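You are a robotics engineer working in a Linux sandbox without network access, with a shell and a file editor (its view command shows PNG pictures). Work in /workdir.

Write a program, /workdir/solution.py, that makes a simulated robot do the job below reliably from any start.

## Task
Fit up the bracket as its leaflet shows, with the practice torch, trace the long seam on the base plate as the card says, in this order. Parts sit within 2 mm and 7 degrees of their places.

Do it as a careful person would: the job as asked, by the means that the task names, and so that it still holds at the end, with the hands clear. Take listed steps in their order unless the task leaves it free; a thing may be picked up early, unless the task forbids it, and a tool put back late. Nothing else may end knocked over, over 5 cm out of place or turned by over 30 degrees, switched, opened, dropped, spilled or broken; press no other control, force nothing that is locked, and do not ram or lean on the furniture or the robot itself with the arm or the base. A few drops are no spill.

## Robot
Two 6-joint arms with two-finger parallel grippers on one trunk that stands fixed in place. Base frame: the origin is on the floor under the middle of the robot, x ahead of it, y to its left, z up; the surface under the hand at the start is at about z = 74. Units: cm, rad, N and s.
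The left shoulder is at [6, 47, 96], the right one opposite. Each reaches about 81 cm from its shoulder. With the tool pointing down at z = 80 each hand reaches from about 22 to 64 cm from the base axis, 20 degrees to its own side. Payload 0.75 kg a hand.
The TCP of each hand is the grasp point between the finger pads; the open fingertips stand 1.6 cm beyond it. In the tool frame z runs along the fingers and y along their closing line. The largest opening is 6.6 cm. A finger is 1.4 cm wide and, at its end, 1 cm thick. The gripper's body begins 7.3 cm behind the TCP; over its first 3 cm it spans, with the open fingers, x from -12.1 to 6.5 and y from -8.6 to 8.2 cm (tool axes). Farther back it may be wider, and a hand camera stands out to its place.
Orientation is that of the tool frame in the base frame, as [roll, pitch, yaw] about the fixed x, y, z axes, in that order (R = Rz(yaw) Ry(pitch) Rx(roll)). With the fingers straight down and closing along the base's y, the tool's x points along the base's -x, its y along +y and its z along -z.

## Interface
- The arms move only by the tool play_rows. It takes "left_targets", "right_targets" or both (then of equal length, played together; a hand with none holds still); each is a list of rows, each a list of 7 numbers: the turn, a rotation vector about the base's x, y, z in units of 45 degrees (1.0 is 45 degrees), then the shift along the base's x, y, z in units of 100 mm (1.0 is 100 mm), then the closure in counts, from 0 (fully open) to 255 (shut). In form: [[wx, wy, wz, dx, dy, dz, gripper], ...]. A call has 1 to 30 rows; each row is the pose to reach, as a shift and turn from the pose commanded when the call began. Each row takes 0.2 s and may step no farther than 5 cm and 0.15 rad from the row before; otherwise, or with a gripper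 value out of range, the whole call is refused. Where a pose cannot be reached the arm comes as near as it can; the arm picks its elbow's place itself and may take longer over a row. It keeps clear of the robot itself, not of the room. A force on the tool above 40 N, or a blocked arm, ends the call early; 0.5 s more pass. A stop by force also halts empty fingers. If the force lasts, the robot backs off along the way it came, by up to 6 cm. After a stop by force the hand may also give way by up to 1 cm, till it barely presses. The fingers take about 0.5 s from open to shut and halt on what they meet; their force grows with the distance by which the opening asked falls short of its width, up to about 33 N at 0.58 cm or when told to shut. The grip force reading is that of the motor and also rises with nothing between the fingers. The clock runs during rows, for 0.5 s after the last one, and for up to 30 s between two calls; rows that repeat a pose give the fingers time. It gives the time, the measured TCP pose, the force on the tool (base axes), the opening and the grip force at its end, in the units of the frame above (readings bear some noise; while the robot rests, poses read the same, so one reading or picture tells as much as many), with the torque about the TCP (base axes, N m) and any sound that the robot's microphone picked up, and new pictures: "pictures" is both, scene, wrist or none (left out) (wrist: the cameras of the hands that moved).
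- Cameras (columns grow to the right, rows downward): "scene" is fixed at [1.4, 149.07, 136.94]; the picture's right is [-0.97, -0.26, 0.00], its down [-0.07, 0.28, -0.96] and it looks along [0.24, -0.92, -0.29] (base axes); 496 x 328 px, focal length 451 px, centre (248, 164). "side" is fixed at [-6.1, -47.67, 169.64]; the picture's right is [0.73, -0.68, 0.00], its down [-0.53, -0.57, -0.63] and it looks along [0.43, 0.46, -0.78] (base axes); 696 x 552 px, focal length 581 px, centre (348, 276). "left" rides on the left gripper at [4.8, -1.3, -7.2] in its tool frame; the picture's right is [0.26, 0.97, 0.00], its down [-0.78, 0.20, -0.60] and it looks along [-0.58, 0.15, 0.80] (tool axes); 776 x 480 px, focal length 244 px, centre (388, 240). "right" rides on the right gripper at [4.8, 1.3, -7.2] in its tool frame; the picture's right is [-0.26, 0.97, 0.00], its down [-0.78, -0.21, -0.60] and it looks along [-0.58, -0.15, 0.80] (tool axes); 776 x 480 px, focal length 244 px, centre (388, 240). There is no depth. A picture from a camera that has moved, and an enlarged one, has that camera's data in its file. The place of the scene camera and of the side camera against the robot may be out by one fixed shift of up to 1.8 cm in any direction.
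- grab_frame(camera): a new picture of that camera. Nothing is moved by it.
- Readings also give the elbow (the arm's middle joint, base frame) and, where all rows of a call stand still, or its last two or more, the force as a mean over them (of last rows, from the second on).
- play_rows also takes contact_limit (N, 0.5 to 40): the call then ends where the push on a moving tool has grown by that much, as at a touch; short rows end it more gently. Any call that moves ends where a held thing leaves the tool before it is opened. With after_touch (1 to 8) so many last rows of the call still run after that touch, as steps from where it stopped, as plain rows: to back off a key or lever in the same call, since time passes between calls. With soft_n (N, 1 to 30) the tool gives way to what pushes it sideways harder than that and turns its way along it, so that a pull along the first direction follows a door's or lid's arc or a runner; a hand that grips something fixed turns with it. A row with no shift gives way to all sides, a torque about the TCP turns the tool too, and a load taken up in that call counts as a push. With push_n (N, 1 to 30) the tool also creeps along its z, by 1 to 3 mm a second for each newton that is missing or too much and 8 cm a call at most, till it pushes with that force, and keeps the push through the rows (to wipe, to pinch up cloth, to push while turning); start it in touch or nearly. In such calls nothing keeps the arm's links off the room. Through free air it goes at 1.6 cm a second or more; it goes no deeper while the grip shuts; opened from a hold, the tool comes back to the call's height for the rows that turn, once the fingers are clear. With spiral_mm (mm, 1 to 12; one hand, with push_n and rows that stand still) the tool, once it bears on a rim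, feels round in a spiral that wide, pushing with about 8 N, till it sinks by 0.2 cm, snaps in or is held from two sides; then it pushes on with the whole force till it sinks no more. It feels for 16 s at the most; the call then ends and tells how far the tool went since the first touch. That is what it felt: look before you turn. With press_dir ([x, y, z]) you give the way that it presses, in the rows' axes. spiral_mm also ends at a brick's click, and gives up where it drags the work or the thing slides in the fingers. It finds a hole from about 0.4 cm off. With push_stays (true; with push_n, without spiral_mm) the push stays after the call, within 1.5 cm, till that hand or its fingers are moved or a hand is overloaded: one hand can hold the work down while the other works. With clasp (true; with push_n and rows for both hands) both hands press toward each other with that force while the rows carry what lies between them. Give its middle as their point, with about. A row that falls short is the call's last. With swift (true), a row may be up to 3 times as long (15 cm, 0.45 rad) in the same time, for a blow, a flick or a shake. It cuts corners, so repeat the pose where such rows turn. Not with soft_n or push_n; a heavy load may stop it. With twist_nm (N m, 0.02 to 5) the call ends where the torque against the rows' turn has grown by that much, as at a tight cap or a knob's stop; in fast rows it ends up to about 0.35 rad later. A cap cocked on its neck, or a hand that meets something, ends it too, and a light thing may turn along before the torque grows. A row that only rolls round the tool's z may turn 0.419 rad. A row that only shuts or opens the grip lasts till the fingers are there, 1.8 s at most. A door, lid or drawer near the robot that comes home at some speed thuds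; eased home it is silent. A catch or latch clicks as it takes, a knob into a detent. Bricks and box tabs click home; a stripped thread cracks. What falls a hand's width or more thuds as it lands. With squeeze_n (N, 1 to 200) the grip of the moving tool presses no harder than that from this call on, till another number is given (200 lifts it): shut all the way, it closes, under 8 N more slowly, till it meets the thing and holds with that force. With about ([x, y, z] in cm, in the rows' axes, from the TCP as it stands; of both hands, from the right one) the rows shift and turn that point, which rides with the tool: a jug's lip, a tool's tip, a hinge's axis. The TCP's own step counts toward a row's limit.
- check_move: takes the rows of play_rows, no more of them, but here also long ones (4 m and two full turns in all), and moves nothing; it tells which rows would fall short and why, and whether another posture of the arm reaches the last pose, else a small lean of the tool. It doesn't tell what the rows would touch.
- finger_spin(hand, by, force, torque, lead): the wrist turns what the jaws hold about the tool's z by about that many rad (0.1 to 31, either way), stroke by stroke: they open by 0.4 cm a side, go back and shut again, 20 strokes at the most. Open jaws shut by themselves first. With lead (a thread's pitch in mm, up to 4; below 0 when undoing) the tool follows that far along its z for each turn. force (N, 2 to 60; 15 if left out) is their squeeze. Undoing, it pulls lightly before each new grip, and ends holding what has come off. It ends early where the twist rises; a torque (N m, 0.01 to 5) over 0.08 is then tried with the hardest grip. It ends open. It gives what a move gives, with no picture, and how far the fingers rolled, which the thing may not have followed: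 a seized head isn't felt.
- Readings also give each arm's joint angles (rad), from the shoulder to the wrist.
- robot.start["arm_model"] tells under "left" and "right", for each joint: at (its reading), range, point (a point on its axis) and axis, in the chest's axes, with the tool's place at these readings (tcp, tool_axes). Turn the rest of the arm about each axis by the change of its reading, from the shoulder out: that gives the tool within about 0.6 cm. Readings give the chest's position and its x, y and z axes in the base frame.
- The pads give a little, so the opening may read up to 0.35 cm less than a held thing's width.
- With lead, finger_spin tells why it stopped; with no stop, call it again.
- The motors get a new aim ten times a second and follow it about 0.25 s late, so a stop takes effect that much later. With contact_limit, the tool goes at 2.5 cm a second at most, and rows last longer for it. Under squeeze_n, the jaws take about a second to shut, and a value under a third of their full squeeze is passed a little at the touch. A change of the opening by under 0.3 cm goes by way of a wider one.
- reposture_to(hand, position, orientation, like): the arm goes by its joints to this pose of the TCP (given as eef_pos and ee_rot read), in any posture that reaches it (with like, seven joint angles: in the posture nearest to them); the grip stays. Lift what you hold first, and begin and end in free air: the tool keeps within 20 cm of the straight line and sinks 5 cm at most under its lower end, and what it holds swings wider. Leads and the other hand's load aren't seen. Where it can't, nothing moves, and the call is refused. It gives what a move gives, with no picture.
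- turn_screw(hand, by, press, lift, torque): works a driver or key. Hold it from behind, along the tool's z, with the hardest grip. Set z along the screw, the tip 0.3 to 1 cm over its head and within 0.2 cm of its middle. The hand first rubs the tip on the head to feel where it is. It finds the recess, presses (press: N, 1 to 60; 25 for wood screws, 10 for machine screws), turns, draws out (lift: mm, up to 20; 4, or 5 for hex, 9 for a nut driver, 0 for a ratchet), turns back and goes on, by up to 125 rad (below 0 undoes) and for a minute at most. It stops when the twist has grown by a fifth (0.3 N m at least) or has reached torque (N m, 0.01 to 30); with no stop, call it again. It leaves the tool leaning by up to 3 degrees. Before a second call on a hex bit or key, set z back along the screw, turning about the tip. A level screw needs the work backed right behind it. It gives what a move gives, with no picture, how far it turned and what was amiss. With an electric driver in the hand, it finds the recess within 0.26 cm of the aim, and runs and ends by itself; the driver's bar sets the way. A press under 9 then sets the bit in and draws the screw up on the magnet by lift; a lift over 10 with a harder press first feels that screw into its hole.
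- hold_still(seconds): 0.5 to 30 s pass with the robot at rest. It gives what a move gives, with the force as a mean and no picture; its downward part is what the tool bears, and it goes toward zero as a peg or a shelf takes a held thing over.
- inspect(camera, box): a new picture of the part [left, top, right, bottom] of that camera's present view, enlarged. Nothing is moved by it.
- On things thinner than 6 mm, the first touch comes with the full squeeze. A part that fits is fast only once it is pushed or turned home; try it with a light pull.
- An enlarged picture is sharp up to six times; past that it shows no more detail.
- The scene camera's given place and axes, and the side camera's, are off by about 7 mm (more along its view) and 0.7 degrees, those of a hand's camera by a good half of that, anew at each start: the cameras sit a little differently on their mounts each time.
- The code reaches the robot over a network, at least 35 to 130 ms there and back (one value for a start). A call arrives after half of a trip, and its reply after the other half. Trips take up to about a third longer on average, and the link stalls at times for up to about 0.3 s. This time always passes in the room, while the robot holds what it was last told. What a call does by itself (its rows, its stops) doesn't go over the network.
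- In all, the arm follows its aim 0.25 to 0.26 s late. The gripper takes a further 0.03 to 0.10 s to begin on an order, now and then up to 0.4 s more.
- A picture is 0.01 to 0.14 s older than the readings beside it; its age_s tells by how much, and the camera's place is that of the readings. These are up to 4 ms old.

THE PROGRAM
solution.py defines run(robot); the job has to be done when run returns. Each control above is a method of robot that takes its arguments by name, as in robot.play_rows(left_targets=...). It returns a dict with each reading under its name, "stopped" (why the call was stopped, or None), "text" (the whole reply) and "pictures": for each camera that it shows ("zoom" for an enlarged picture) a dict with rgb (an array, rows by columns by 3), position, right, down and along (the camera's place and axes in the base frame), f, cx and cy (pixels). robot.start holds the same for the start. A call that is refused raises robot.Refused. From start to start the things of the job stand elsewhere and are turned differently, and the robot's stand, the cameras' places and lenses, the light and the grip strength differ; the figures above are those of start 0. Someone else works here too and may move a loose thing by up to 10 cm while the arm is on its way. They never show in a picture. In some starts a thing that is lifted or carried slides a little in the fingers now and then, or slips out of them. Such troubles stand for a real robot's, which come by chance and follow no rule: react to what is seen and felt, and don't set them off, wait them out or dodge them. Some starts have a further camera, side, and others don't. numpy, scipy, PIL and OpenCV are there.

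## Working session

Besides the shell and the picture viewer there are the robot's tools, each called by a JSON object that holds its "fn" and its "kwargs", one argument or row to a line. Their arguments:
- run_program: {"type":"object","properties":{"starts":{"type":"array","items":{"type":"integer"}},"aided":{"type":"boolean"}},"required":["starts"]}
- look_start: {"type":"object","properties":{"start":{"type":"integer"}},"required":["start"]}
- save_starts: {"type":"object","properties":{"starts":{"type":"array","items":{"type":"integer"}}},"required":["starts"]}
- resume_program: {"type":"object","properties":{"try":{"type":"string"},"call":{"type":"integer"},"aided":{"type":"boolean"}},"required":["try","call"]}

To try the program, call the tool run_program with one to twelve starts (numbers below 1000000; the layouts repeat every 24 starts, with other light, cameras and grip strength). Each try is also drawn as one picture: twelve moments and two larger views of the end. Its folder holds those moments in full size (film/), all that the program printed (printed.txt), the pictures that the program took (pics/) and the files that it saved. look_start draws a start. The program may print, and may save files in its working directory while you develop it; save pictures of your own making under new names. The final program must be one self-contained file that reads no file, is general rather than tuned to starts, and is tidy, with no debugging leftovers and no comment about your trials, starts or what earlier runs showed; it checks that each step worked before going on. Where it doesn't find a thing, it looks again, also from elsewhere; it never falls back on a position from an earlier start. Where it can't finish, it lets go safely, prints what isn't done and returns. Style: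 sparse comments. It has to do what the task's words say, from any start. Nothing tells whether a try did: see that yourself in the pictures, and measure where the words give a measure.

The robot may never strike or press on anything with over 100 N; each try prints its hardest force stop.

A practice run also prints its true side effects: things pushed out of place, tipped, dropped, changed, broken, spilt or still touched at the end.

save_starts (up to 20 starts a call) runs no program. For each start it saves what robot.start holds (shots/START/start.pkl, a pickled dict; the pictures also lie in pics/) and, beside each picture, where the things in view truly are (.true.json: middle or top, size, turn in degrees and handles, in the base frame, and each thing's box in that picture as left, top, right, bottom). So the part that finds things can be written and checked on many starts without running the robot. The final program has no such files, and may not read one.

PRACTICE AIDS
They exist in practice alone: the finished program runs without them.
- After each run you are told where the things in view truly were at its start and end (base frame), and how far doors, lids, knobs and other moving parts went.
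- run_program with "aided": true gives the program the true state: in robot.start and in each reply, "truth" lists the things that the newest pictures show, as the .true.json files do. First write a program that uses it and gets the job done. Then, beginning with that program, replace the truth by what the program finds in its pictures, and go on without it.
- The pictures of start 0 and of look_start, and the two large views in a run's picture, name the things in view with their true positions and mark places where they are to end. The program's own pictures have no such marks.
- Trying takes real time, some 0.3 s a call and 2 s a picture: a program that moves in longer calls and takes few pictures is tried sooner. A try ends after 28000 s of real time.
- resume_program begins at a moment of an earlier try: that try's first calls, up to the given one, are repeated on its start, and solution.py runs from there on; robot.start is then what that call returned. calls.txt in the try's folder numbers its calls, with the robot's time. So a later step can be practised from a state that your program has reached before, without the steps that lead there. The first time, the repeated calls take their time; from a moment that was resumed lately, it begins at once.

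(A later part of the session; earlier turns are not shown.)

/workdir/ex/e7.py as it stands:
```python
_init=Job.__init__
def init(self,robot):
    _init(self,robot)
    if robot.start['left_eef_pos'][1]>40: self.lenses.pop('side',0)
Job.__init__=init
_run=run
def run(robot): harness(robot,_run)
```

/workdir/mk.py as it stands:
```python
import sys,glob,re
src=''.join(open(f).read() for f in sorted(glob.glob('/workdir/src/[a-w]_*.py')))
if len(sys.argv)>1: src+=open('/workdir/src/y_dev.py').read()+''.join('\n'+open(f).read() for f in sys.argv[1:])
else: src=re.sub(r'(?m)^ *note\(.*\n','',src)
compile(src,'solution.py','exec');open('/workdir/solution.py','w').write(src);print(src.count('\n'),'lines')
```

View /workdir/runs/042_start138/film.png

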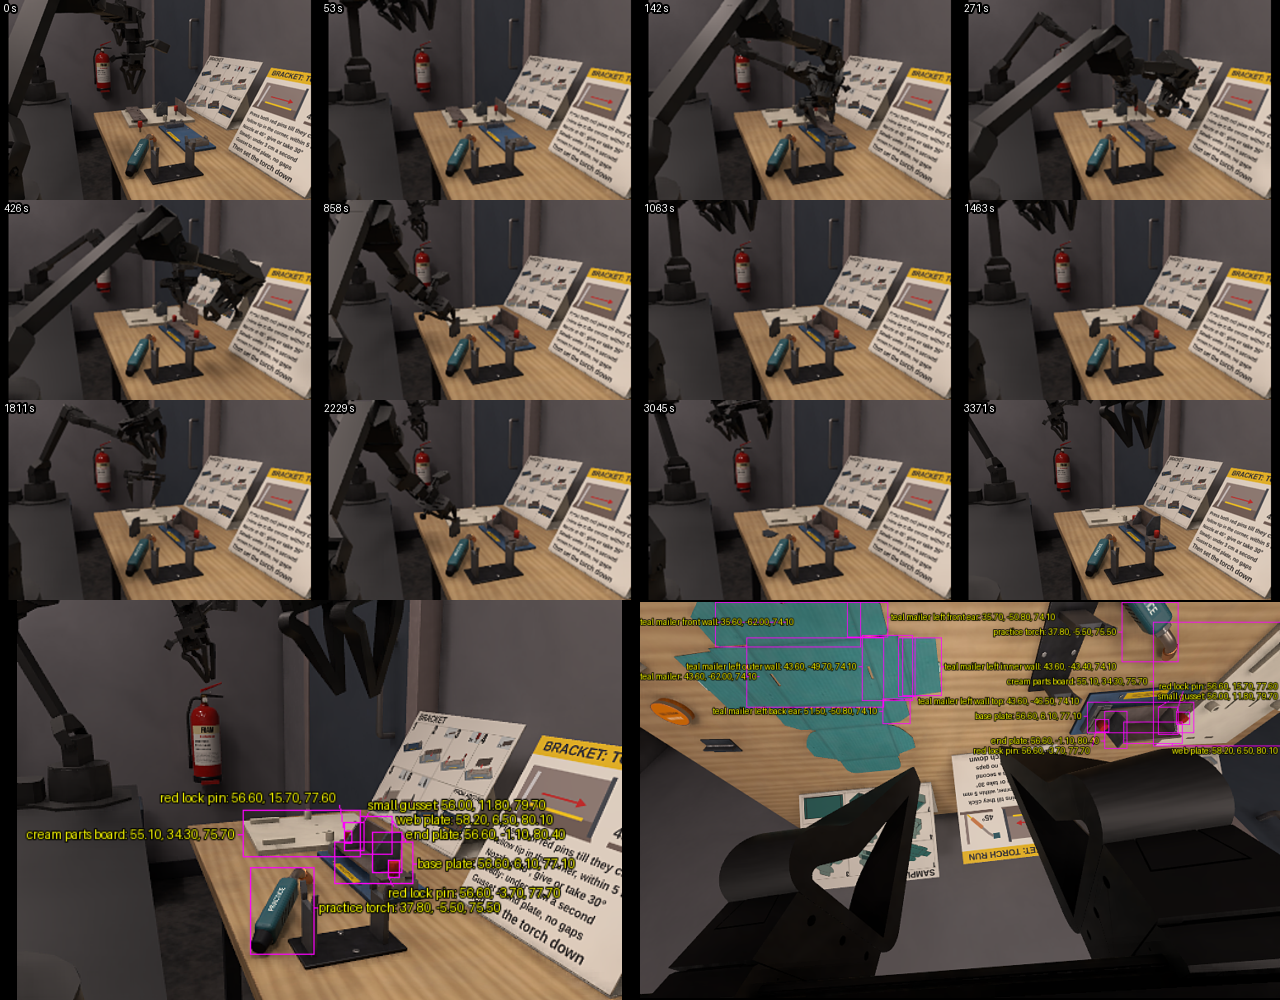

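```bash
cd /workdir/runs/042_start138; awk '$2>840 && $2<1250 {printf "%s:%d%s ", $1,$2,substr($4,1,1)}' calls.txt | cut -c1-1800; echo; ls pics | sed -n 1,6p; cat pics/300_zoom.json 2>/dev/null | head -c 600
```

```text
401:843p 402:843i 403:846p 404:851p 405:853p 406:858p 407:863p 408:864g 409:864g 410:864g 411:865i 412:865i 413:865i 414:866i 415:866i 416:866i 417:870i 418:870i 419:870i 420:871i 421:871i 422:871i 423:876i 424:876i 425:876i 426:882i 427:882i 428:886i 429:886i 430:886i 431:889i 432:889i 433:889i 434:899p 435:904p 436:907p 437:911p 438:911g 439:911g 440:911g 441:912i 442:912i 443:916i 444:916i 445:921i 446:921i 447:922i 448:926i 449:926i 450:926i 451:935p 452:940p 453:944p 454:948p 455:948g 456:948g 457:948g 458:949i 459:949i 460:949i 461:955i 462:955i 463:955i 464:961i 465:961i 466:962i 467:966i 468:966i 469:966i 470:974p 471:979p 472:984p 473:988p 474:988i 475:990p 476:990i 477:992p 478:995p 479:996p 480:999p 481:1001p 482:1002p 483:1005p 484:1009p 485:1015p 486:1020p 487:1024p 488:1024g 489:1024g 490:1024g 491:1025i 492:1025i 493:1026i 494:1027i 495:1027i 496:1027i 497:1028i 498:1028i 499:1028i 500:1030i 501:1031i 502:1031i 503:1031i 504:1031i 505:1032i 506:1037i 507:1037i 508:1037i 509:1043i 510:1043i 511:1044i 512:1048i 513:1048i 514:1049i 515:1060p 516:1062p 517:1062g 518:1062g 519:1062g 520:1063i 521:1063i 522:1063i 523:1065i 524:1065i 525:1065i 526:1067i 527:1067i 528:1067i 529:1069i 530:1069i 531:1069i 532:1080p 533:1082p 534:1082g 535:1082g 536:1082g 537:1083i 538:1084i 539:1084i 540:1086i 541:1086i 542:1086i 543:1088i 544:1088i 545:1088i 546:1090i 547:1090i 548:1090i 549:1092i 550:1092i 551:1092i 552:1094i 553:1095i 554:1095i 555:1100i 556:1100i 557:1100i 558:1106i 559:1106i 560:1106i 561:1110i 562:1111i 563:1111i 564:1116p 565:1120p 566:1123p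 567:1123i 568:1127p 569:1131p 570:1131i 571:1132i 572:1136p 573:1139p 574:1143p 575:1146p 576:1146g 577:1146g 578:1147g 579:1147i 580:1148i 581:1148i 582:1149i 583:1149i 584:1149i 585:1150i 586:1150i 587:1150i 588:1152i 

000_left.json
000_left.png
000_right.json
000_right.png
000_scene.json
000_scene.png
```

```bash
cd /workdir; python3 mk.py ex/e7.py
```

```text
2699 lines
```

{"fn": "run_program", "kwargs": {
  "starts": [138],
  "aided": true
}}

```text
start 138: the program ran to its end; ended at 1080 s after 626 calls; force stops 0; side effects: none; picture: runs/043_start138/film.png
truly, at the start (base frame, cm): base plate middle [45.6, 35.0, 76.7], turned -94.0 degrees; web plate middle [67.0, 33.5, 77.9], turned -94.0 degrees; small gusset middle [56.8, 37.4, 77.5], turned -4.0 degrees; end plate middle [56.9, 31.0, 78.2], turned -4.0 degrees; red lock pin middle [63.5, 30.7, 77.4], turned -93.0 degrees; red lock pin middle [42.8, 17.3, 76.2], turned -46.0 degrees; practice torch middle [37.8, -5.5, 75.5], turned -34.0 degrees; cream parts board middle [55.1, 34.3, 75.7], turned -94.0 degrees
truly, at the end (base frame, cm): base plate middle [56.6, 6.0, 77.1], turned -90.0 degrees; web plate middle [58.2, 6.4, 80.1], turned -90.0 degrees; small gusset middle [56.1, 11.7, 79.7], turned 1.0 degrees; end plate middle [40.1, 13.6, 77.6], turned 30.0 degrees; red lock pin middle [56.6, 15.7, 77.6], turned -140.0 degrees; red lock pin middle [56.6, -3.7, 77.7], turned -84.0 degrees; practice torch middle [37.8, -5.5, 75.5], turned -34.0 degrees; teal mailer left inner wall middle [43.6, -43.4, 74.1], turned to -0.0 degrees (shut 90.0, open 0.0); teal mailer left front ear middle [35.7, -50.8, 74.1], turned to -0.0 degrees (shut 90.0, open 0.0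); teal mailer left wall top middle [43.6, -46.5, 74.1], turned to -0.0 degrees (shut 90.0, open 0.0); teal mailer left outer wall middle [43.6, -49.7, 74.1], turned to -0.0 degrees (shut 90.0, open 0.0); cream parts board middle [55.1, 34.3, 75.7], turned -94.0 degrees; teal mailer left back ear middle [51.5, -50.8, 74.1], turned to 0.0 degrees (shut 90.0, open 0.0); teal mailer front wall middle [35.6, -62.0, 74.1], turned to 0.0 degrees (shut 90.0, open 0.0); teal mailer middle [43.6, -62.0, 74.1], turned -90.0 degrees
truly, parts that move: teal mailer left inner wall turns from 90 (shut) to 0 (open) degrees: -0 at the start, -0 to -0 on the way, -0 at the end; teal mailer left wall top turns from 90 (shut) to 0 (open) degrees: -0 at the start, -0 to -0 on the way, -0 at the end; teal mailer left outer wall turns from 90 (shut) to 0 (open) degrees: -0 at the start, -0 to -0 on the way, -0 at the end; teal mailer left back ear turns from 90 (shut) to 0 (open) degrees: 0 at the start, 0 to 0 on the way, 0 at the end; teal mailer left front ear turns from 90 (shut) to 0 (open) degrees: -0 at the start, -0 to -0 on the way, -0 at the end; teal mailer left lid wing turns from 90 (shut) to 0 (open) degrees: 0 at the start, 0 to 0 on the way, 0 at the end; teal mailer front wall turns from 90 (shut) to 0 (open) degrees: 0 at the start, 0 to 0 on the way, 0 at the end
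Stopped: no way to move the end
Not done: end, seam
```

```bash
cd /workdir; python3 sm.py 043
```

```text
start138 misspin1 |60 base |94 pin 0 !99 Lostgusset may have been moved |120 pin 0 !124 Lostpin 1 may have been moved |144 pin 0 snap |188 pin 1 !195 Lostend may have been moved |214 pin 1 snap |254 web |313 web |326 gusset |363 end layR !395 Lostend missend |440 end !444 Lostend |477 end !477 Troubleno way to move end |506 end !509 Lostend |535 end !535 Troubleno way to move end |555 end !555 Troubleno way to move end |584 end !584 Troubleno way to move  ... y to move end |624 end !624 Troubleno way to move end cpu416
```

```bash
cd /workdir; ls; cat tq.sh; ./tq.sh 043_start138 355 510 end | head -150
```

```text
bead.py
dims.py
drops.py
dv.py
ed.py
errs.py
ex
fr.py
jl.py
mk.py
ov.py
pics
piv.py
runs
s1.py
shots
slips.py
sm.py
solution.py
src
start0
sv.py
t1.py
t2.py
t3.py
t4.py
t5.py
t6.py
t7.py
t8.py
tilt.py
tools.py
tor.py
tq.sh
tr.sh
tt.py
why.py
z.py
#!/bin/bash
# tq.sh RUN lo hi KEEP : trace with only the named things in 'see' lines
python3 - "$@" <<'P'
import sys,re
run,lo,hi,keep=sys.argv[1],int(sys.argv[2]),int(sys.argv[3]),sys.argv[4].split(',')
out=[]
for l in open(f'/workdir/runs/{run}/trace.txt'):
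    m=re.match(r'\[(\d+)\] (\w+)',l)
    if m and lo<=int(m[1])<=hi:
        l=re.sub(r'np.float64\((\d\.\d\d?)\d*\)',r'\1',l.rstrip())
        if m[2]=='see':
            f=[f'{a}:{b}' for a,b in re.findall(r'([a-z]+(?: \d)?):([\d./]+)',l) if a in keep]
            if not f: continue
            l=' '.join(l.split()[:4]+f)
        if m[2] in ('settle',) : continue
        out.append(re.sub(r'\s+',' ',l)[:150])
print('\n'.join(out))
P
[355] see right x4.8 end:0.85/0.00
[355] see left x1.5 end:0.99/0.05
[355] down [0.04 0.15 0.02] 0.023555320316349413 [-2.6 3.5 3.5]
[357] grip left 2.0 -> 1.97 F[-2.6 0.7 -0.6]
[358] slide left miss [-0.1 -0.07 0.09] F[-0.1 0. -0.9]
[360] see right x4.8 end:0.91/0.00
[363] see right x3.1 end:0.85/0.01
[363] hunt web ['web'] [0.85 0.84 0.86] [-0. -0. 1.]
[363] hunt gusset ['gusset'] [0.81 0.76 0.82] [-0.01 0. 1. ]
[363] seated [-0.01 0. 0.01 0.11 -0.02 0.01]
[363] STEP end
[363] plan end 5.2 pick left w0.5 c1.3 z[ 0.87 0. -0.5 ] p[-1.14 0. 4.71]
[364] grip left 2.1 -> 2.11 F[-1. 0.3 0. ]
[366] travel left [51.36 30.14 81.57] tilt 60 q[-0.44 0.52 2.19 2.49 0.69 -2.93]
[367] see left x1.7 end:0.90/0.06
[368] slide left miss [ 0.11 0.17 -0.06] F[-1.5 1.2 -0.3]
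[369] see left x1.5 end:0.90/0.05
[371] slide left miss [ 0. 0.02 -0.13] F[1. 0. 0.1]
[372] grip left 0.0 -> 0.43 F[ 1.1 -0.5 0.5]
[373] slide left miss [0.15 0.05 0.27] F[ 1.2 0.4 -0.6]
[374] see left x1.3 end:0.82/0.08
[374] plan end 8.1 lay right w0.5 c1.3 z[ 0.87 0. -0.5 ] p[-1.14 0. 4.71] (11.0s)
[376] travel left [38.23 11.76 82.11] tilt 60 q[-1.14 0.75 1.61 1.05 1.28 -2.39]
[376] watch right dist 40
[378] see right x4.0 end:0.75/0.14
[378] see left x1.3 end:0.78/0.03
[379] slide left miss [-0.02 0.05 0.04] F[ 0. 2.5 -1.9]
[380] slide left miss [ 0.04 -0.02 0.04] F[-1. 3.6 0.7]
[380] sink 0 0.22 [-1. 3.6 0.7]
[381] slide left miss [ 0.01 -0.03 0.04] F[-0.5 2.2 0.6]
[381] sink 0 -0.08 [-0.5 2.2 0.6]
[382] slide left miss [ 0.04 -0.08 0.05] F[-1.6 2.4 2.2]
[382] sink 0 -0.15 [-1.6 2.4 2.2]
[384] grip left 2.0 -> 2.03 F[-0.6 0.5 -0.2]
[385] slide left miss [-0.02 -0.07 -0.06] F[ 0.3 1.2 -0.6]
[388] see left x1.7 end:0.82/0.12
[388] see right x4.1 end:0.74/0.07
[388] see side x6.0 end:0.76/0.01
[388] plan end 3.0 pick right w0.5 c1.3 z[ 0.87 0. -0.5 ] p[-1.14 0. 4.71]
[389] grip right 2.1 -> 2.11 F[-0.2 0.1 -0.1]
[391] travel left [ 33.06 38.78 110.45] tilt 21 q[-0.25 -0.45 1.9 0. 1.35 0. ]
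[394] travel right [35.41 10.03 81.16] tilt 60 q[ 1.28 0.88 1.37 -1.58 0.67 1.99]
[395] see right x1.9 end:0.19/0.11
[395] TROUBLE Lost('the end is not where it was')
[396] grip left 6.6 -> 6.6 F[-0.2 -0.8 0.1]
[397] travel left [ 23.8 8.82 114.14] tilt 24 q[-1.21 -0.02 1.38 0.22 1.48 -0.53]
[398] grip right 6.6 -> 6.61 F[-0.7 0.6 -0.8]
[399] travel left [ 33.08 38.85 110.49] tilt 21 q[-0.25 -0.45 1.9 0. 1.35 0. ]
[401] travel right [ 24.9 -18.23 113.22] tilt 21 q[ 1.15 -0.22 1.61 -0.3 1.54 0.62]
[410] hunt web ['web'] [0. 0.55 0.88] [0. 0. 1.]
[410] hunt web ['web'] None [0. 0. 1.] (1.1s)
[410] hunt web ['web'] None [0. 0. 1.]
[416] hunt end ['end'] [0.22 0. 0.18] [0. 0. 1.]
[416] hunt end ['end'] None [0. 0. 1.] (1.6s)
[416] hunt end ['end'] None [0. 0. 1.]
[416] trial end [55.91 29.99 75.1 ] [0. 0. 1.] [0.22 0.18] False
[416] hunt end ['end'] [0.21 0. 0.16] [0. 0. 1.]
[416] hunt end ['end'] None [0. 0. 1.] (1.3s)
[416] hunt end ['end'] None [0. 0. 1.]
[416] trial end [55.91 29.99 75.1 ] [-0. -0. 1.] [0.21 0.16] False
[419] hunt end ['end'] [0.29 0.13 0.08] [0. 0. 1.]
[419] hunt end ['end'] [0.28 0.17 0.52] [0.5 0. 0.87] (2.0s)
[419] hunt end ['end'] None [0.5 0. 0.87]
[419] trial end [56.06 -2.19 77.3 ] [0. 0.49 0.87] [0.52 0.28 0.17] True
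[419] search end [([27.0, 26.0], 0.48), ([27.0, 24.0], 0.47), ([27.0, 28.0], 0.47), ([27.0, 25.0], 0.46), ([27.0, 25.0], 0.46)]
[421] fine [0.33 0.32 0.31 0.31 0.31 0.3 ]
[421] see right x5.7 end:0.82/1.33
[421] see side x6.0 end:0.27/0.00
[421] trial end [27.06 26.18 75.83] [0.1 0.24 0.97] [0.82 0.27] False
[421] see right x5.7 end:0.78/1.81
[421] see side x6.0 end:0.29/0.00
[421] trial end [26.82 26.22 76.75] [0.72 0.24 0.65] [0.78 0.29] False
[421] see right x5.7 end:0.82/1.15
[421] see side x6.0 end:0.30/0.00
[421] trial end [26.99 27.44 76.06] [0.12 0.24 0.96] [0.82 0.3 ] False
[421] see right x5.7 end:0.80/2.07
[421] see side x6.0 end:0.22/0.00
[421] trial end [27.27 24.37 75.06] [-0.31 0.24 0.92] [0.8 0.22] True
[423] fine [0.35 0.35 0.33 0.29 0.29 0.29]
[423] see right x5.2 end:0.80/1.95
[423] see side x6.0 end:0.26/0.00
[423] trial end [25.64 25.6 81.51] [-0.64 0.23 -0.73] [0.8 0.26] False
[423] see right x5.2 end:0.82/2.51
[423] see side x6.0 end:0.28/0.00
[423] trial end [25.99 25.98 80.08] [-0.85 0.23 -0.47] [0.82 0.28] False
[423] see right x5.2 end:0.83/2.24
[423] see side x6.0 end:0.25/0.00
[423] trial end [25.96 23.63 80.28] [-0.84 0.23 -0.49] [0.83 0.25] False
[423] see right x5.2 end:0.64/0.59
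[423] see side x6.0 end:0.57/0.71
[423] trial end [27.02 23.97 77.03] [-0.2 0.26 0.95] [0.64 0.57] False
[426] fine [0.34 0.27 0.26 0.26 0.24 0.23]
[426] see left x4.8 end:0.82/2.14
[426] see right x6.0 end:0.07/0.00
[426] trial end [39.43 12.24 74.23] [-0. -0. 1.] [0.82 0.07] True
[426] see left x4.8 end:0.31/0.00
[426] see right x6.0 end:0.32/0.00
[426] trial end [38.27 14.91 76.29] [0.11 0.19 0.98] [0.32 0.31] False
[426] missing ['end'] []
[428] watch left dist 29
[430] watch right dist 24
[435] hunt end ['end'] [0.36 0.01] [0. 0. 1.]
[435] hunt end ['end'] None [0. 0. 1.] (1.1s)
[435] hunt end ['end'] None [0. 0. 1.]
[435] trial end [55.9 30.01 75.1 ] [0. 0. 1.] [0.36 0.01] False
[435] hunt end ['end'] [0.35 0.01] [0. 0. 1.]
[435] hunt end ['end'] None [0. 0. 1.]
[435] hunt end ['end'] None [0. 0. 1.]
[435] trial end [55.9 30.01 75.1 ] [-0. -0. 1.] [0.35 0.01] False
[437] hunt end ['end'] [0.07 0.08] [0. 0. 1.]
[437] hunt end ['end'] [0.39 0.53] [0.5 0. 0.87] (1.1s)
[437] hunt end ['end'] None [0.5 0. 0.87]
[437] trial end [56.06 -2.18 77.31] [0. 0.5 0.87] [0.53 0.39] True
[437] search end [([40.0, 13.0], 0.61), ([40.0, 13.0], 0.48), ([23.0, -1.0], 0.48), ([23.0, -2.0], 0.47), ([24.0, -1.0], 0.45)]
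[440] fine [0.49 0.42 0.36 0.33 0.31 0.3 ]
[440] see left x3.6 end:0.82/0.35
[440] see right x3.4 end:0.21/0.00
[440] see side x6.0 end:0.74/0.27
[440] trial end [39.34 12.38 74.39] [ 0. -0. 1.] [0.82 0.74 0.21] True
[440] see left x3.6 end:0.82/1.21
[440] see right x3.4 end:0.22/0.00
[440] see side x6.0 end:0.74/0.26
[440] trial end [39.35 12.38 74.39] [ 0. -0. 1.] [0.82 0.74 0.22] True
[440] missing [] []
[440] STEP end
[440] plan end 2.9 pick right w0.5 c1.3 z[ 0.87 0. -0.5 ] p[-1.14 0. 4.71]
[441] grip right 2.1 -> 2.12 F[ 0.5 0.1 -0.3]
[443] travel right [35.33 10.06 81.26] tilt 60 q[ 1.28 0.88 1.37 -1.58 0.67 1.99]
[444] see right x1.9 end:0.20/0.05
[444] TROUBLE Lost('the end is not where it was')
[446] travel right [ 33.93 -39.5 110.41] tilt 20 q[ 0.25 -0.45 1.9 0. 1.35 0. ]
[448] travel left [ 23.7 8.85 114.22] tilt 25 q[-1.21 -0.03 1.38 0.22 1.48 -0.53]
[449] grip right 6.6 -> 6.6 F[0.9 0.5 1.1]
[450] travel right [ 24.82 -18.19 113.04] tilt 21 q[ 1.15 -0.22 1.61 -0.3 1.54 0.62]
[462] hunt right ['jig'] None [ 0.35 0.07 -0.93]
[462] hunt right ['rest'] None [ 0.35 0.07 -0.93]
[468] hunt end ['end'] [0.18 0. 0.18] [0. 0. 1.]
[468] hunt end ['end'] [0.32 0. 0.39] [ 0.41 -0. 0.91] (1.2s)
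[468] hunt end ['end'] None [ 0.41 -0. 0.91]
[468] trial end [55.9 30. 75.1] [0. 0.41 0.91] [0.39 0.32] False
[468] hunt end ['end'] [0.17 0. 0.16] [0. 0. 1.]
[468] hunt end ['end'] None [0. 0. 1.] (1.1s)
[468] hunt end ['end'] None [0. 0. 1.]
[468] trial end [55.9 30. 75.1] [-0. -0. 1.] [0.17 0.16] False
[471] hunt end ['end'] [0.1 0.14 0.25] [0. 0. 1.]
[471] hunt end ['end'] [0.3 0.16 0.53] [ 0.5 -0. 0.87] (1.4s)
[471] hunt end ['end'] None [ 0.5 -0. 0.87]
[471] trial end [56.06 -2.19 77.31] [0.01 0.5 0.87] [0.53 0.3 0.16] True
[471] search end [([43.0, 25.0], 0.5), ([42.0, 25.0], 0.47), ([56.0, 5.0], 0.46), ([42.0, 24.0], 0.46), ([55.0, 4.0], 0.46)]
[474] fine [0.32 0.31 0.31 0.3 0.3 0.3 ]
```

```bash
cd /workdir; wc -l src/*; cat src/n_survey.py
```

```text
   201 src/a_geom.py
   151 src/b_models.py
   124 src/c_arm.py
    88 src/d_belief.py
   282 src/e_vision.py
    53 src/f_body.py
   291 src/g_rig.py
   117 src/h_eyes.py
   104 src/j_grasps.py
   236 src/k_plan.py
   490 src/m_skills.py
   204 src/n_survey.py
   218 src/p_job.py
    39 src/x_base.py
   132 src/y_dev.py
  2730 total


# ---------------------------------------------------------------- finding the things

PARTS = ('torch', 'base', 'web', 'end', 'gusset', 'pin 0', 'pin 1')
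GRAIN = {'jig': 1.8, 'board': 2.2, 'rest': 1.3, 'leaflet': 3, 'card': 3, 'torch': 1.6, 'base': 1.3, 'web': 1.2,
         'gusset': 0.7, 'end': 0.8, 'pin': 0.7}
# Where each hand's camera goes, and the point that it looks at.
LOOKOUTS = [{'left': ([17, 12, 119], [44, -2, 74]), 'right': ([17, -20, 119], [43, -14, 74])},
            {'left': ([20, 26, 116], [46, 22, 74]), 'right': ([24, -8, 116], [48, 8, 74])},
            {'left': ([20, 4, 116], [60, -20, 78]), 'right': ([20, -36, 116], [52, -38, 78])},
            {'left': ([42, 34, 116], [52, 12, 74]), 'right': ([40, -44, 116], [48, -24, 74])},
            {'left': ([32, 10, 112], [58, 8, 74]), 'right': ([16, -24, 110], [34, -12, 74])}]


class Survey(Hands):
    def go_to_lookout(self, hand, eye, target):
        along = unit(np.subtract(target, eye))
        camera = pose(eye, tool_axes(along, np.cross(along, np.cross(EZ, along)))) @ spun(EX, rad(-27))
        if not self.held(hand) and self.arms[hand].width < MOST_OPEN - 0.5:
            self.shape_hand(hand, MOST_OPEN)
        self.reach(hand, camera @ self.where(hand, hand + ' camera'))

    def relief(self):
        """The height of the table and of the known things on it, for each square cm."""
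        heights = np.full((128, 256), TABLE)
        for name in self.things:
            if name not in SIGNS and self.belief.parent[name] not in HANDS:
                points = apply(self.where(name), SKINS[kind_of(name)])
                np.maximum.at(heights, tuple(points[:, :2].round().astype(int).T), points[:, 2])
        return heights

    def scatter(self, kind, low, high, step):
        """Random ways for a thing to lie with its middle over a box, clear of what is known; half of them lie on top of that."""
        loose, rng, corners = kind not in FIXTURES, self.rng, SHAPES[kind].corners
        rests, turn = (RESTS[kind], np.pi) if loose else (np.eye(4)[None], 1.0)
        size = norm(np.ptp(corners, axis=0))
        count = int(np.clip(np.prod(np.subtract(high, low)[:2]) * len(rests) * turn * size / step ** 3, 20000, 300000))
        steep = rng.choice([0, min(0.4, 3 / size), 0.7 if kind in PLATES else 0], (3000, 1), p=[0.55, 0.3, 0.15])
        turns = spun(EZ, rng.uniform(-turn, turn, 3000) - np.pi / 2) @ pose(R=rot(rng.normal(size=(3000, 3)) * steep * loose))
        turns = turns @ rests[rng.integers(len(rests), size=3000)]
        turns[:, 2, 3] -= apply(turns, corners)[..., 2].min(1)
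        places = shifted(turns[rng.integers(3000, size=count)], rng.uniform(low, high, (count, 3)))
        if loose:
            points = apply(places[::2], SKINS[kind][::len(SKINS[kind]) // 12])
            places[::2, 2, 3] += (self.relief()[tuple(points[..., :2].round().astype(int).T)].T - points[..., 2]).max(1)
        middles = apply(places, corners.mean(0))
        twins = [norm(middles - self.outline(name).mean(0), axis=1) > 1.7 for name in self.things if kind_of(name) == kind]
        return places[np.all([distances(middles, self.scenery(), 0, 0) > -0.5] + twins, 0)]

    def start_at(self, name, T, camera):
        """Believe a thing to be about where that camera seems to see it."""
        kind, eye, belief = kind_of(name), camera + ' camera', self.belief
        seen = inv(self.where(eye)) @ T
        belief.put(name, eye, seen, 0.08, GRAIN[kind] / 2.5)
        belief.loosen(name, 0, [0, 0, 2], pose(R=seen[:3, :3].T @ turn_onto(EZ, unit(seen[:3, 3]))))
        belief.attach(name, None)
        level = (adjoint(pose(-T[:3, 3])) @ belief.frame(name)[1])[[0, 1, 5]]
        belief.measure(level, np.zeros(3), np.array([1e-3, 1e-3, 0.02] if kind in FIXTURES else [0.3, 0.3, 1]))

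    def rests(self, name):
        """Whether a thing would lie still there, without cutting into anything."""
        if name in FIXTURES:
            return True
        points = apply(self.where(name), np.vstack([CENTRE_OF_MASS[kind_of(name)], SKINS[kind_of(name)]]))
        gaps = distances(points, self.scenery(), 1)
        props = (points[gaps < 0.75] - points[0]) @ ring([0, 0, 0], EZ, 1, 12).T
        borne = props.max(0, initial=-9).min() > -0.9 and distances(points, self.scenery(SIGNS), 1).min() < 0.6
        return borne and gaps.min() > -0.45

    def adopt(self, name, options, pictures, parent=None, expected=False):
        """Keep the pose that the pictures bear out best: two of them, or one where the thing is expected.
        Gives the best share that any picture had."""
        before, best, most = self.belief.saved(), (0, None), None
        for T in options if pictures else []:
            if parent:
                self.belief.put(name, parent, T, 0.02, 0.1)
            else:
                self.start_at(name, T, pictures[0].camera)
            if parent and name in PLATES:
                shares = self.check_lean(name, pictures)
            else:
                shares = [self.observe(picture, [name]).get(name) for picture in pictures]
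            shares = sorted(filter(None, shares), reverse=True)
            note('trial', name, self.where(name)[:3, 3], self.where(name)[2, :3], np.array(shares), self.rests(name))
            most = max(shares[:1] + [most or 0]) if shares else most
            borne = shares[:1] >= [0.62] and (expected or shares[1:2] >= [0.5]) and (parent or self.rests(name))
            if borne and sum(shares) > best[0]:
                best = sum(shares), self.belief.saved()
            self.belief.restore(before)
        if best[0]:
            self.belief.restore(best[1])
            self.things.append(name)
            self.ground(name)
        return most

    def find(self, name, overviews, cameras):
        """Search the overviews for a thing, then close-ups of the likeliest spots."""
        kind, lift = kind_of(name), 0 if name in FIXTURES else 1.2
        step, low, high = GRAIN[kind], [22, -66], [92 if name in SIGNS else 72, 52]
        if name in self.last_seen:
            low, high = (np.clip(self.last_seen[name][:2] + way, low, high) for way in (-17, 17))
        places = self.scatter(kind, [*low, TABLE], [*high, TABLE + lift], step)
        places, merits = search([self.clues(picture) for picture in overviews], kind, places, step, self.rng)
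        note('search', name, [(T[:2, 3].round().tolist(), round(float(m), 2)) for T, m in zip(places, merits)][:5])
        middle = [SHAPES[kind].corners.mean(0)]
        for T in places[distinct(places, merits - max(0.16, 0.6 * merits[0]), middle, 3, 3)]:
            pictures, options = self.close_ups(cameras, apply(T, SHAPES[kind].corners), 3), [T]
            if lift and pictures:
                spot = np.r_[apply(T, CENTRE_OF_MASS[kind])[:2], TABLE + 1.4]
                near = self.scatter(kind, spot - [1.5, 1.5, 1.4], spot + [1.5, 1.5, 1.4], step / 2)
                options, fine = search([self.clues(picture) for picture in pictures], kind, near, step / 2, self.rng)
                note('fine', fine[:6])
                options = options[fine >= 0.8 * fine[0]][:4]
            share = self.adopt(name, options, pictures)
            if name in self.things:
                return
            if (share or 0) >= 0.62:
                self.hints.setdefault(name, apply(T, middle)[0])

    def height_in(self, name, seat):
        """How high a part stands over its seat; infinite where it is not in it."""
        if self.belief.parent[name] in HANDS:
            return np.inf
        T = inv(seat.pose) @ self.where(name, seat.parent)
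        turn = np.arccos(min(T[2, 2], 1)) if kind_of(name) == 'pin' else norm(rotvec(T[:3, :3]))
        if norm(T[:2, 3]) > 0.3 or turn > 0.3 or abs(T[2, 3]) > 1.6:
            return np.inf
        return max(apply(T, x * EX)[2] for x in shape_of(name).corners[:, 0])

    def homes(self, name):
        """Where a part was put, or else belongs or may have slipped into: each a parent and poses on it."""
        if name in self.placed:
            return [(self.placed[name].parent, self.placed[name].pose[None])]
        homes = [('board', ON_BOARD[name] @ HALF_TURNS[:{'base': 4, 'web': 1}.get(name, 2)])] if name in ON_BOARD else []
        twins = [thing for thing in self.things if kind_of(thing) == kind_of(name)]
        for seat in seats_of(name) if name in self.taken and name != 'torch' else []:
            if all(self.height_in(twin, seat) > 2 for twin in twins):
                homes.append((seat.parent, shifted(seat.pose, np.arange(0, seat.depth / 2, 0.4)[:, None] * EZ)))
        return homes

    def missing_at_home(self, name, cameras):
        """Look for a part at its homes. Tells whether to search for it elsewhere."""
        expected, share = name in self.placed or name in ON_BOARD and name not in self.taken, None
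        for parent, options in self.homes(name):
            if parent in self.things and name not in self.things:
                pictures = self.close_ups(cameras, apply(self.where(parent) @ options[0], shape_of(name).corners), 3)
                share = self.adopt(name, options, pictures, parent, expected)
        return name not in self.things and (share is not None or not expected)

    def look_round(self, doubted, insist):
        """From where the hands are: check the doubted things and search for the missing ones."""
        overviews = [self.picture(camera) for camera in self.lenses if camera != 'scene']
        for picture in overviews[1::-1]:
            if 'jig' not in self.things:
                self.find('jig', [picture], sorted(self.lenses, key=lambda camera: camera != picture.camera))
        sure = [name for name in self.things if name in FIXTURES]
        overviews = [picture for picture in overviews if max(self.observe(picture, sure).values(), default=0) >= 0.5]
        cameras = [picture.camera for picture in overviews]
        shares = {}
        for name in set(doubted) - set(FIXTURES):
            self.belief.loosen(name, 0.01, 0.06)
        for name in sorted(doubted, key=lambda name: -len(shape_of(name).marks) * shape_of(name).pitch):
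            if shares.get(name, 0) < 0.72:
                pictures = self.close_ups(cameras, self.outline(name), 4)
                for picture in pictures:
                    found = {thing: share for thing, share in self.take_in(picture).items() if thing == name or share >= 0.72}
                    shares.update({thing: max(share, shares.get(thing, 0)) for thing, share in found.items()})
                if name in shares and name in PLATES and self.belief.parent[name]:
                    shares[name] = max(self.check_lean(name, pictures), default=0)
            if name in shares:
                doubted.remove(name)
                if shares[name] < 0.55:
                    self.forget(name)
                else:
                    self.ground(name)
        wanted = [name for name in FIXTURES + PARTS if name not in self.things and cameras]
        for name in [name for name in wanted if name in FIXTURES]:
            self.find(name, overviews, cameras)
        for name in [name for name in wanted if name in PARTS and (self.missing_at_home(name, cameras) or insist)]:
            if name not in self.things:
                self.find(name, overviews, cameras)

    def survey(self):
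        """Look over the table, from one place after another, till each thing is found or seen to be still there."""
        doubted = [name for name in self.things if name != 'jig' and self.belief.parent[name] not in HANDS]
        lookouts = itertools.cycle(LOOKOUTS)
        for attempt in range(10):
            if attempt == 6:
                self.last_seen.clear()
            hints = [name for name in self.hints if name in PARTS and name not in self.things]
            if hints and attempt % 2 and (attempt > 4 or set(SIGNS) <= set(self.things)):
                points = self.hints.pop(hints[0]) + grid((-4, 0, 4), (-4, 0, 4), (1,))
                for hand in HANDS:
                    self.watch(hand, points, floor=TABLE + 8, stay=False)
            else:
                for hand, (eye, target) in next(lookouts).items():
                    self.go_to_lookout(hand, eye, target)
            self.look_round(doubted, attempt > 3)
            missing = [name for name in FIXTURES + PARTS if name not in self.things]
            note('missing', missing, doubted)
            if not (missing + doubted if attempt < 4 else set(missing) & {'jig', *PARTS}):
                return
        raise Trouble('not found: ' + ', '.join(missing))
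```

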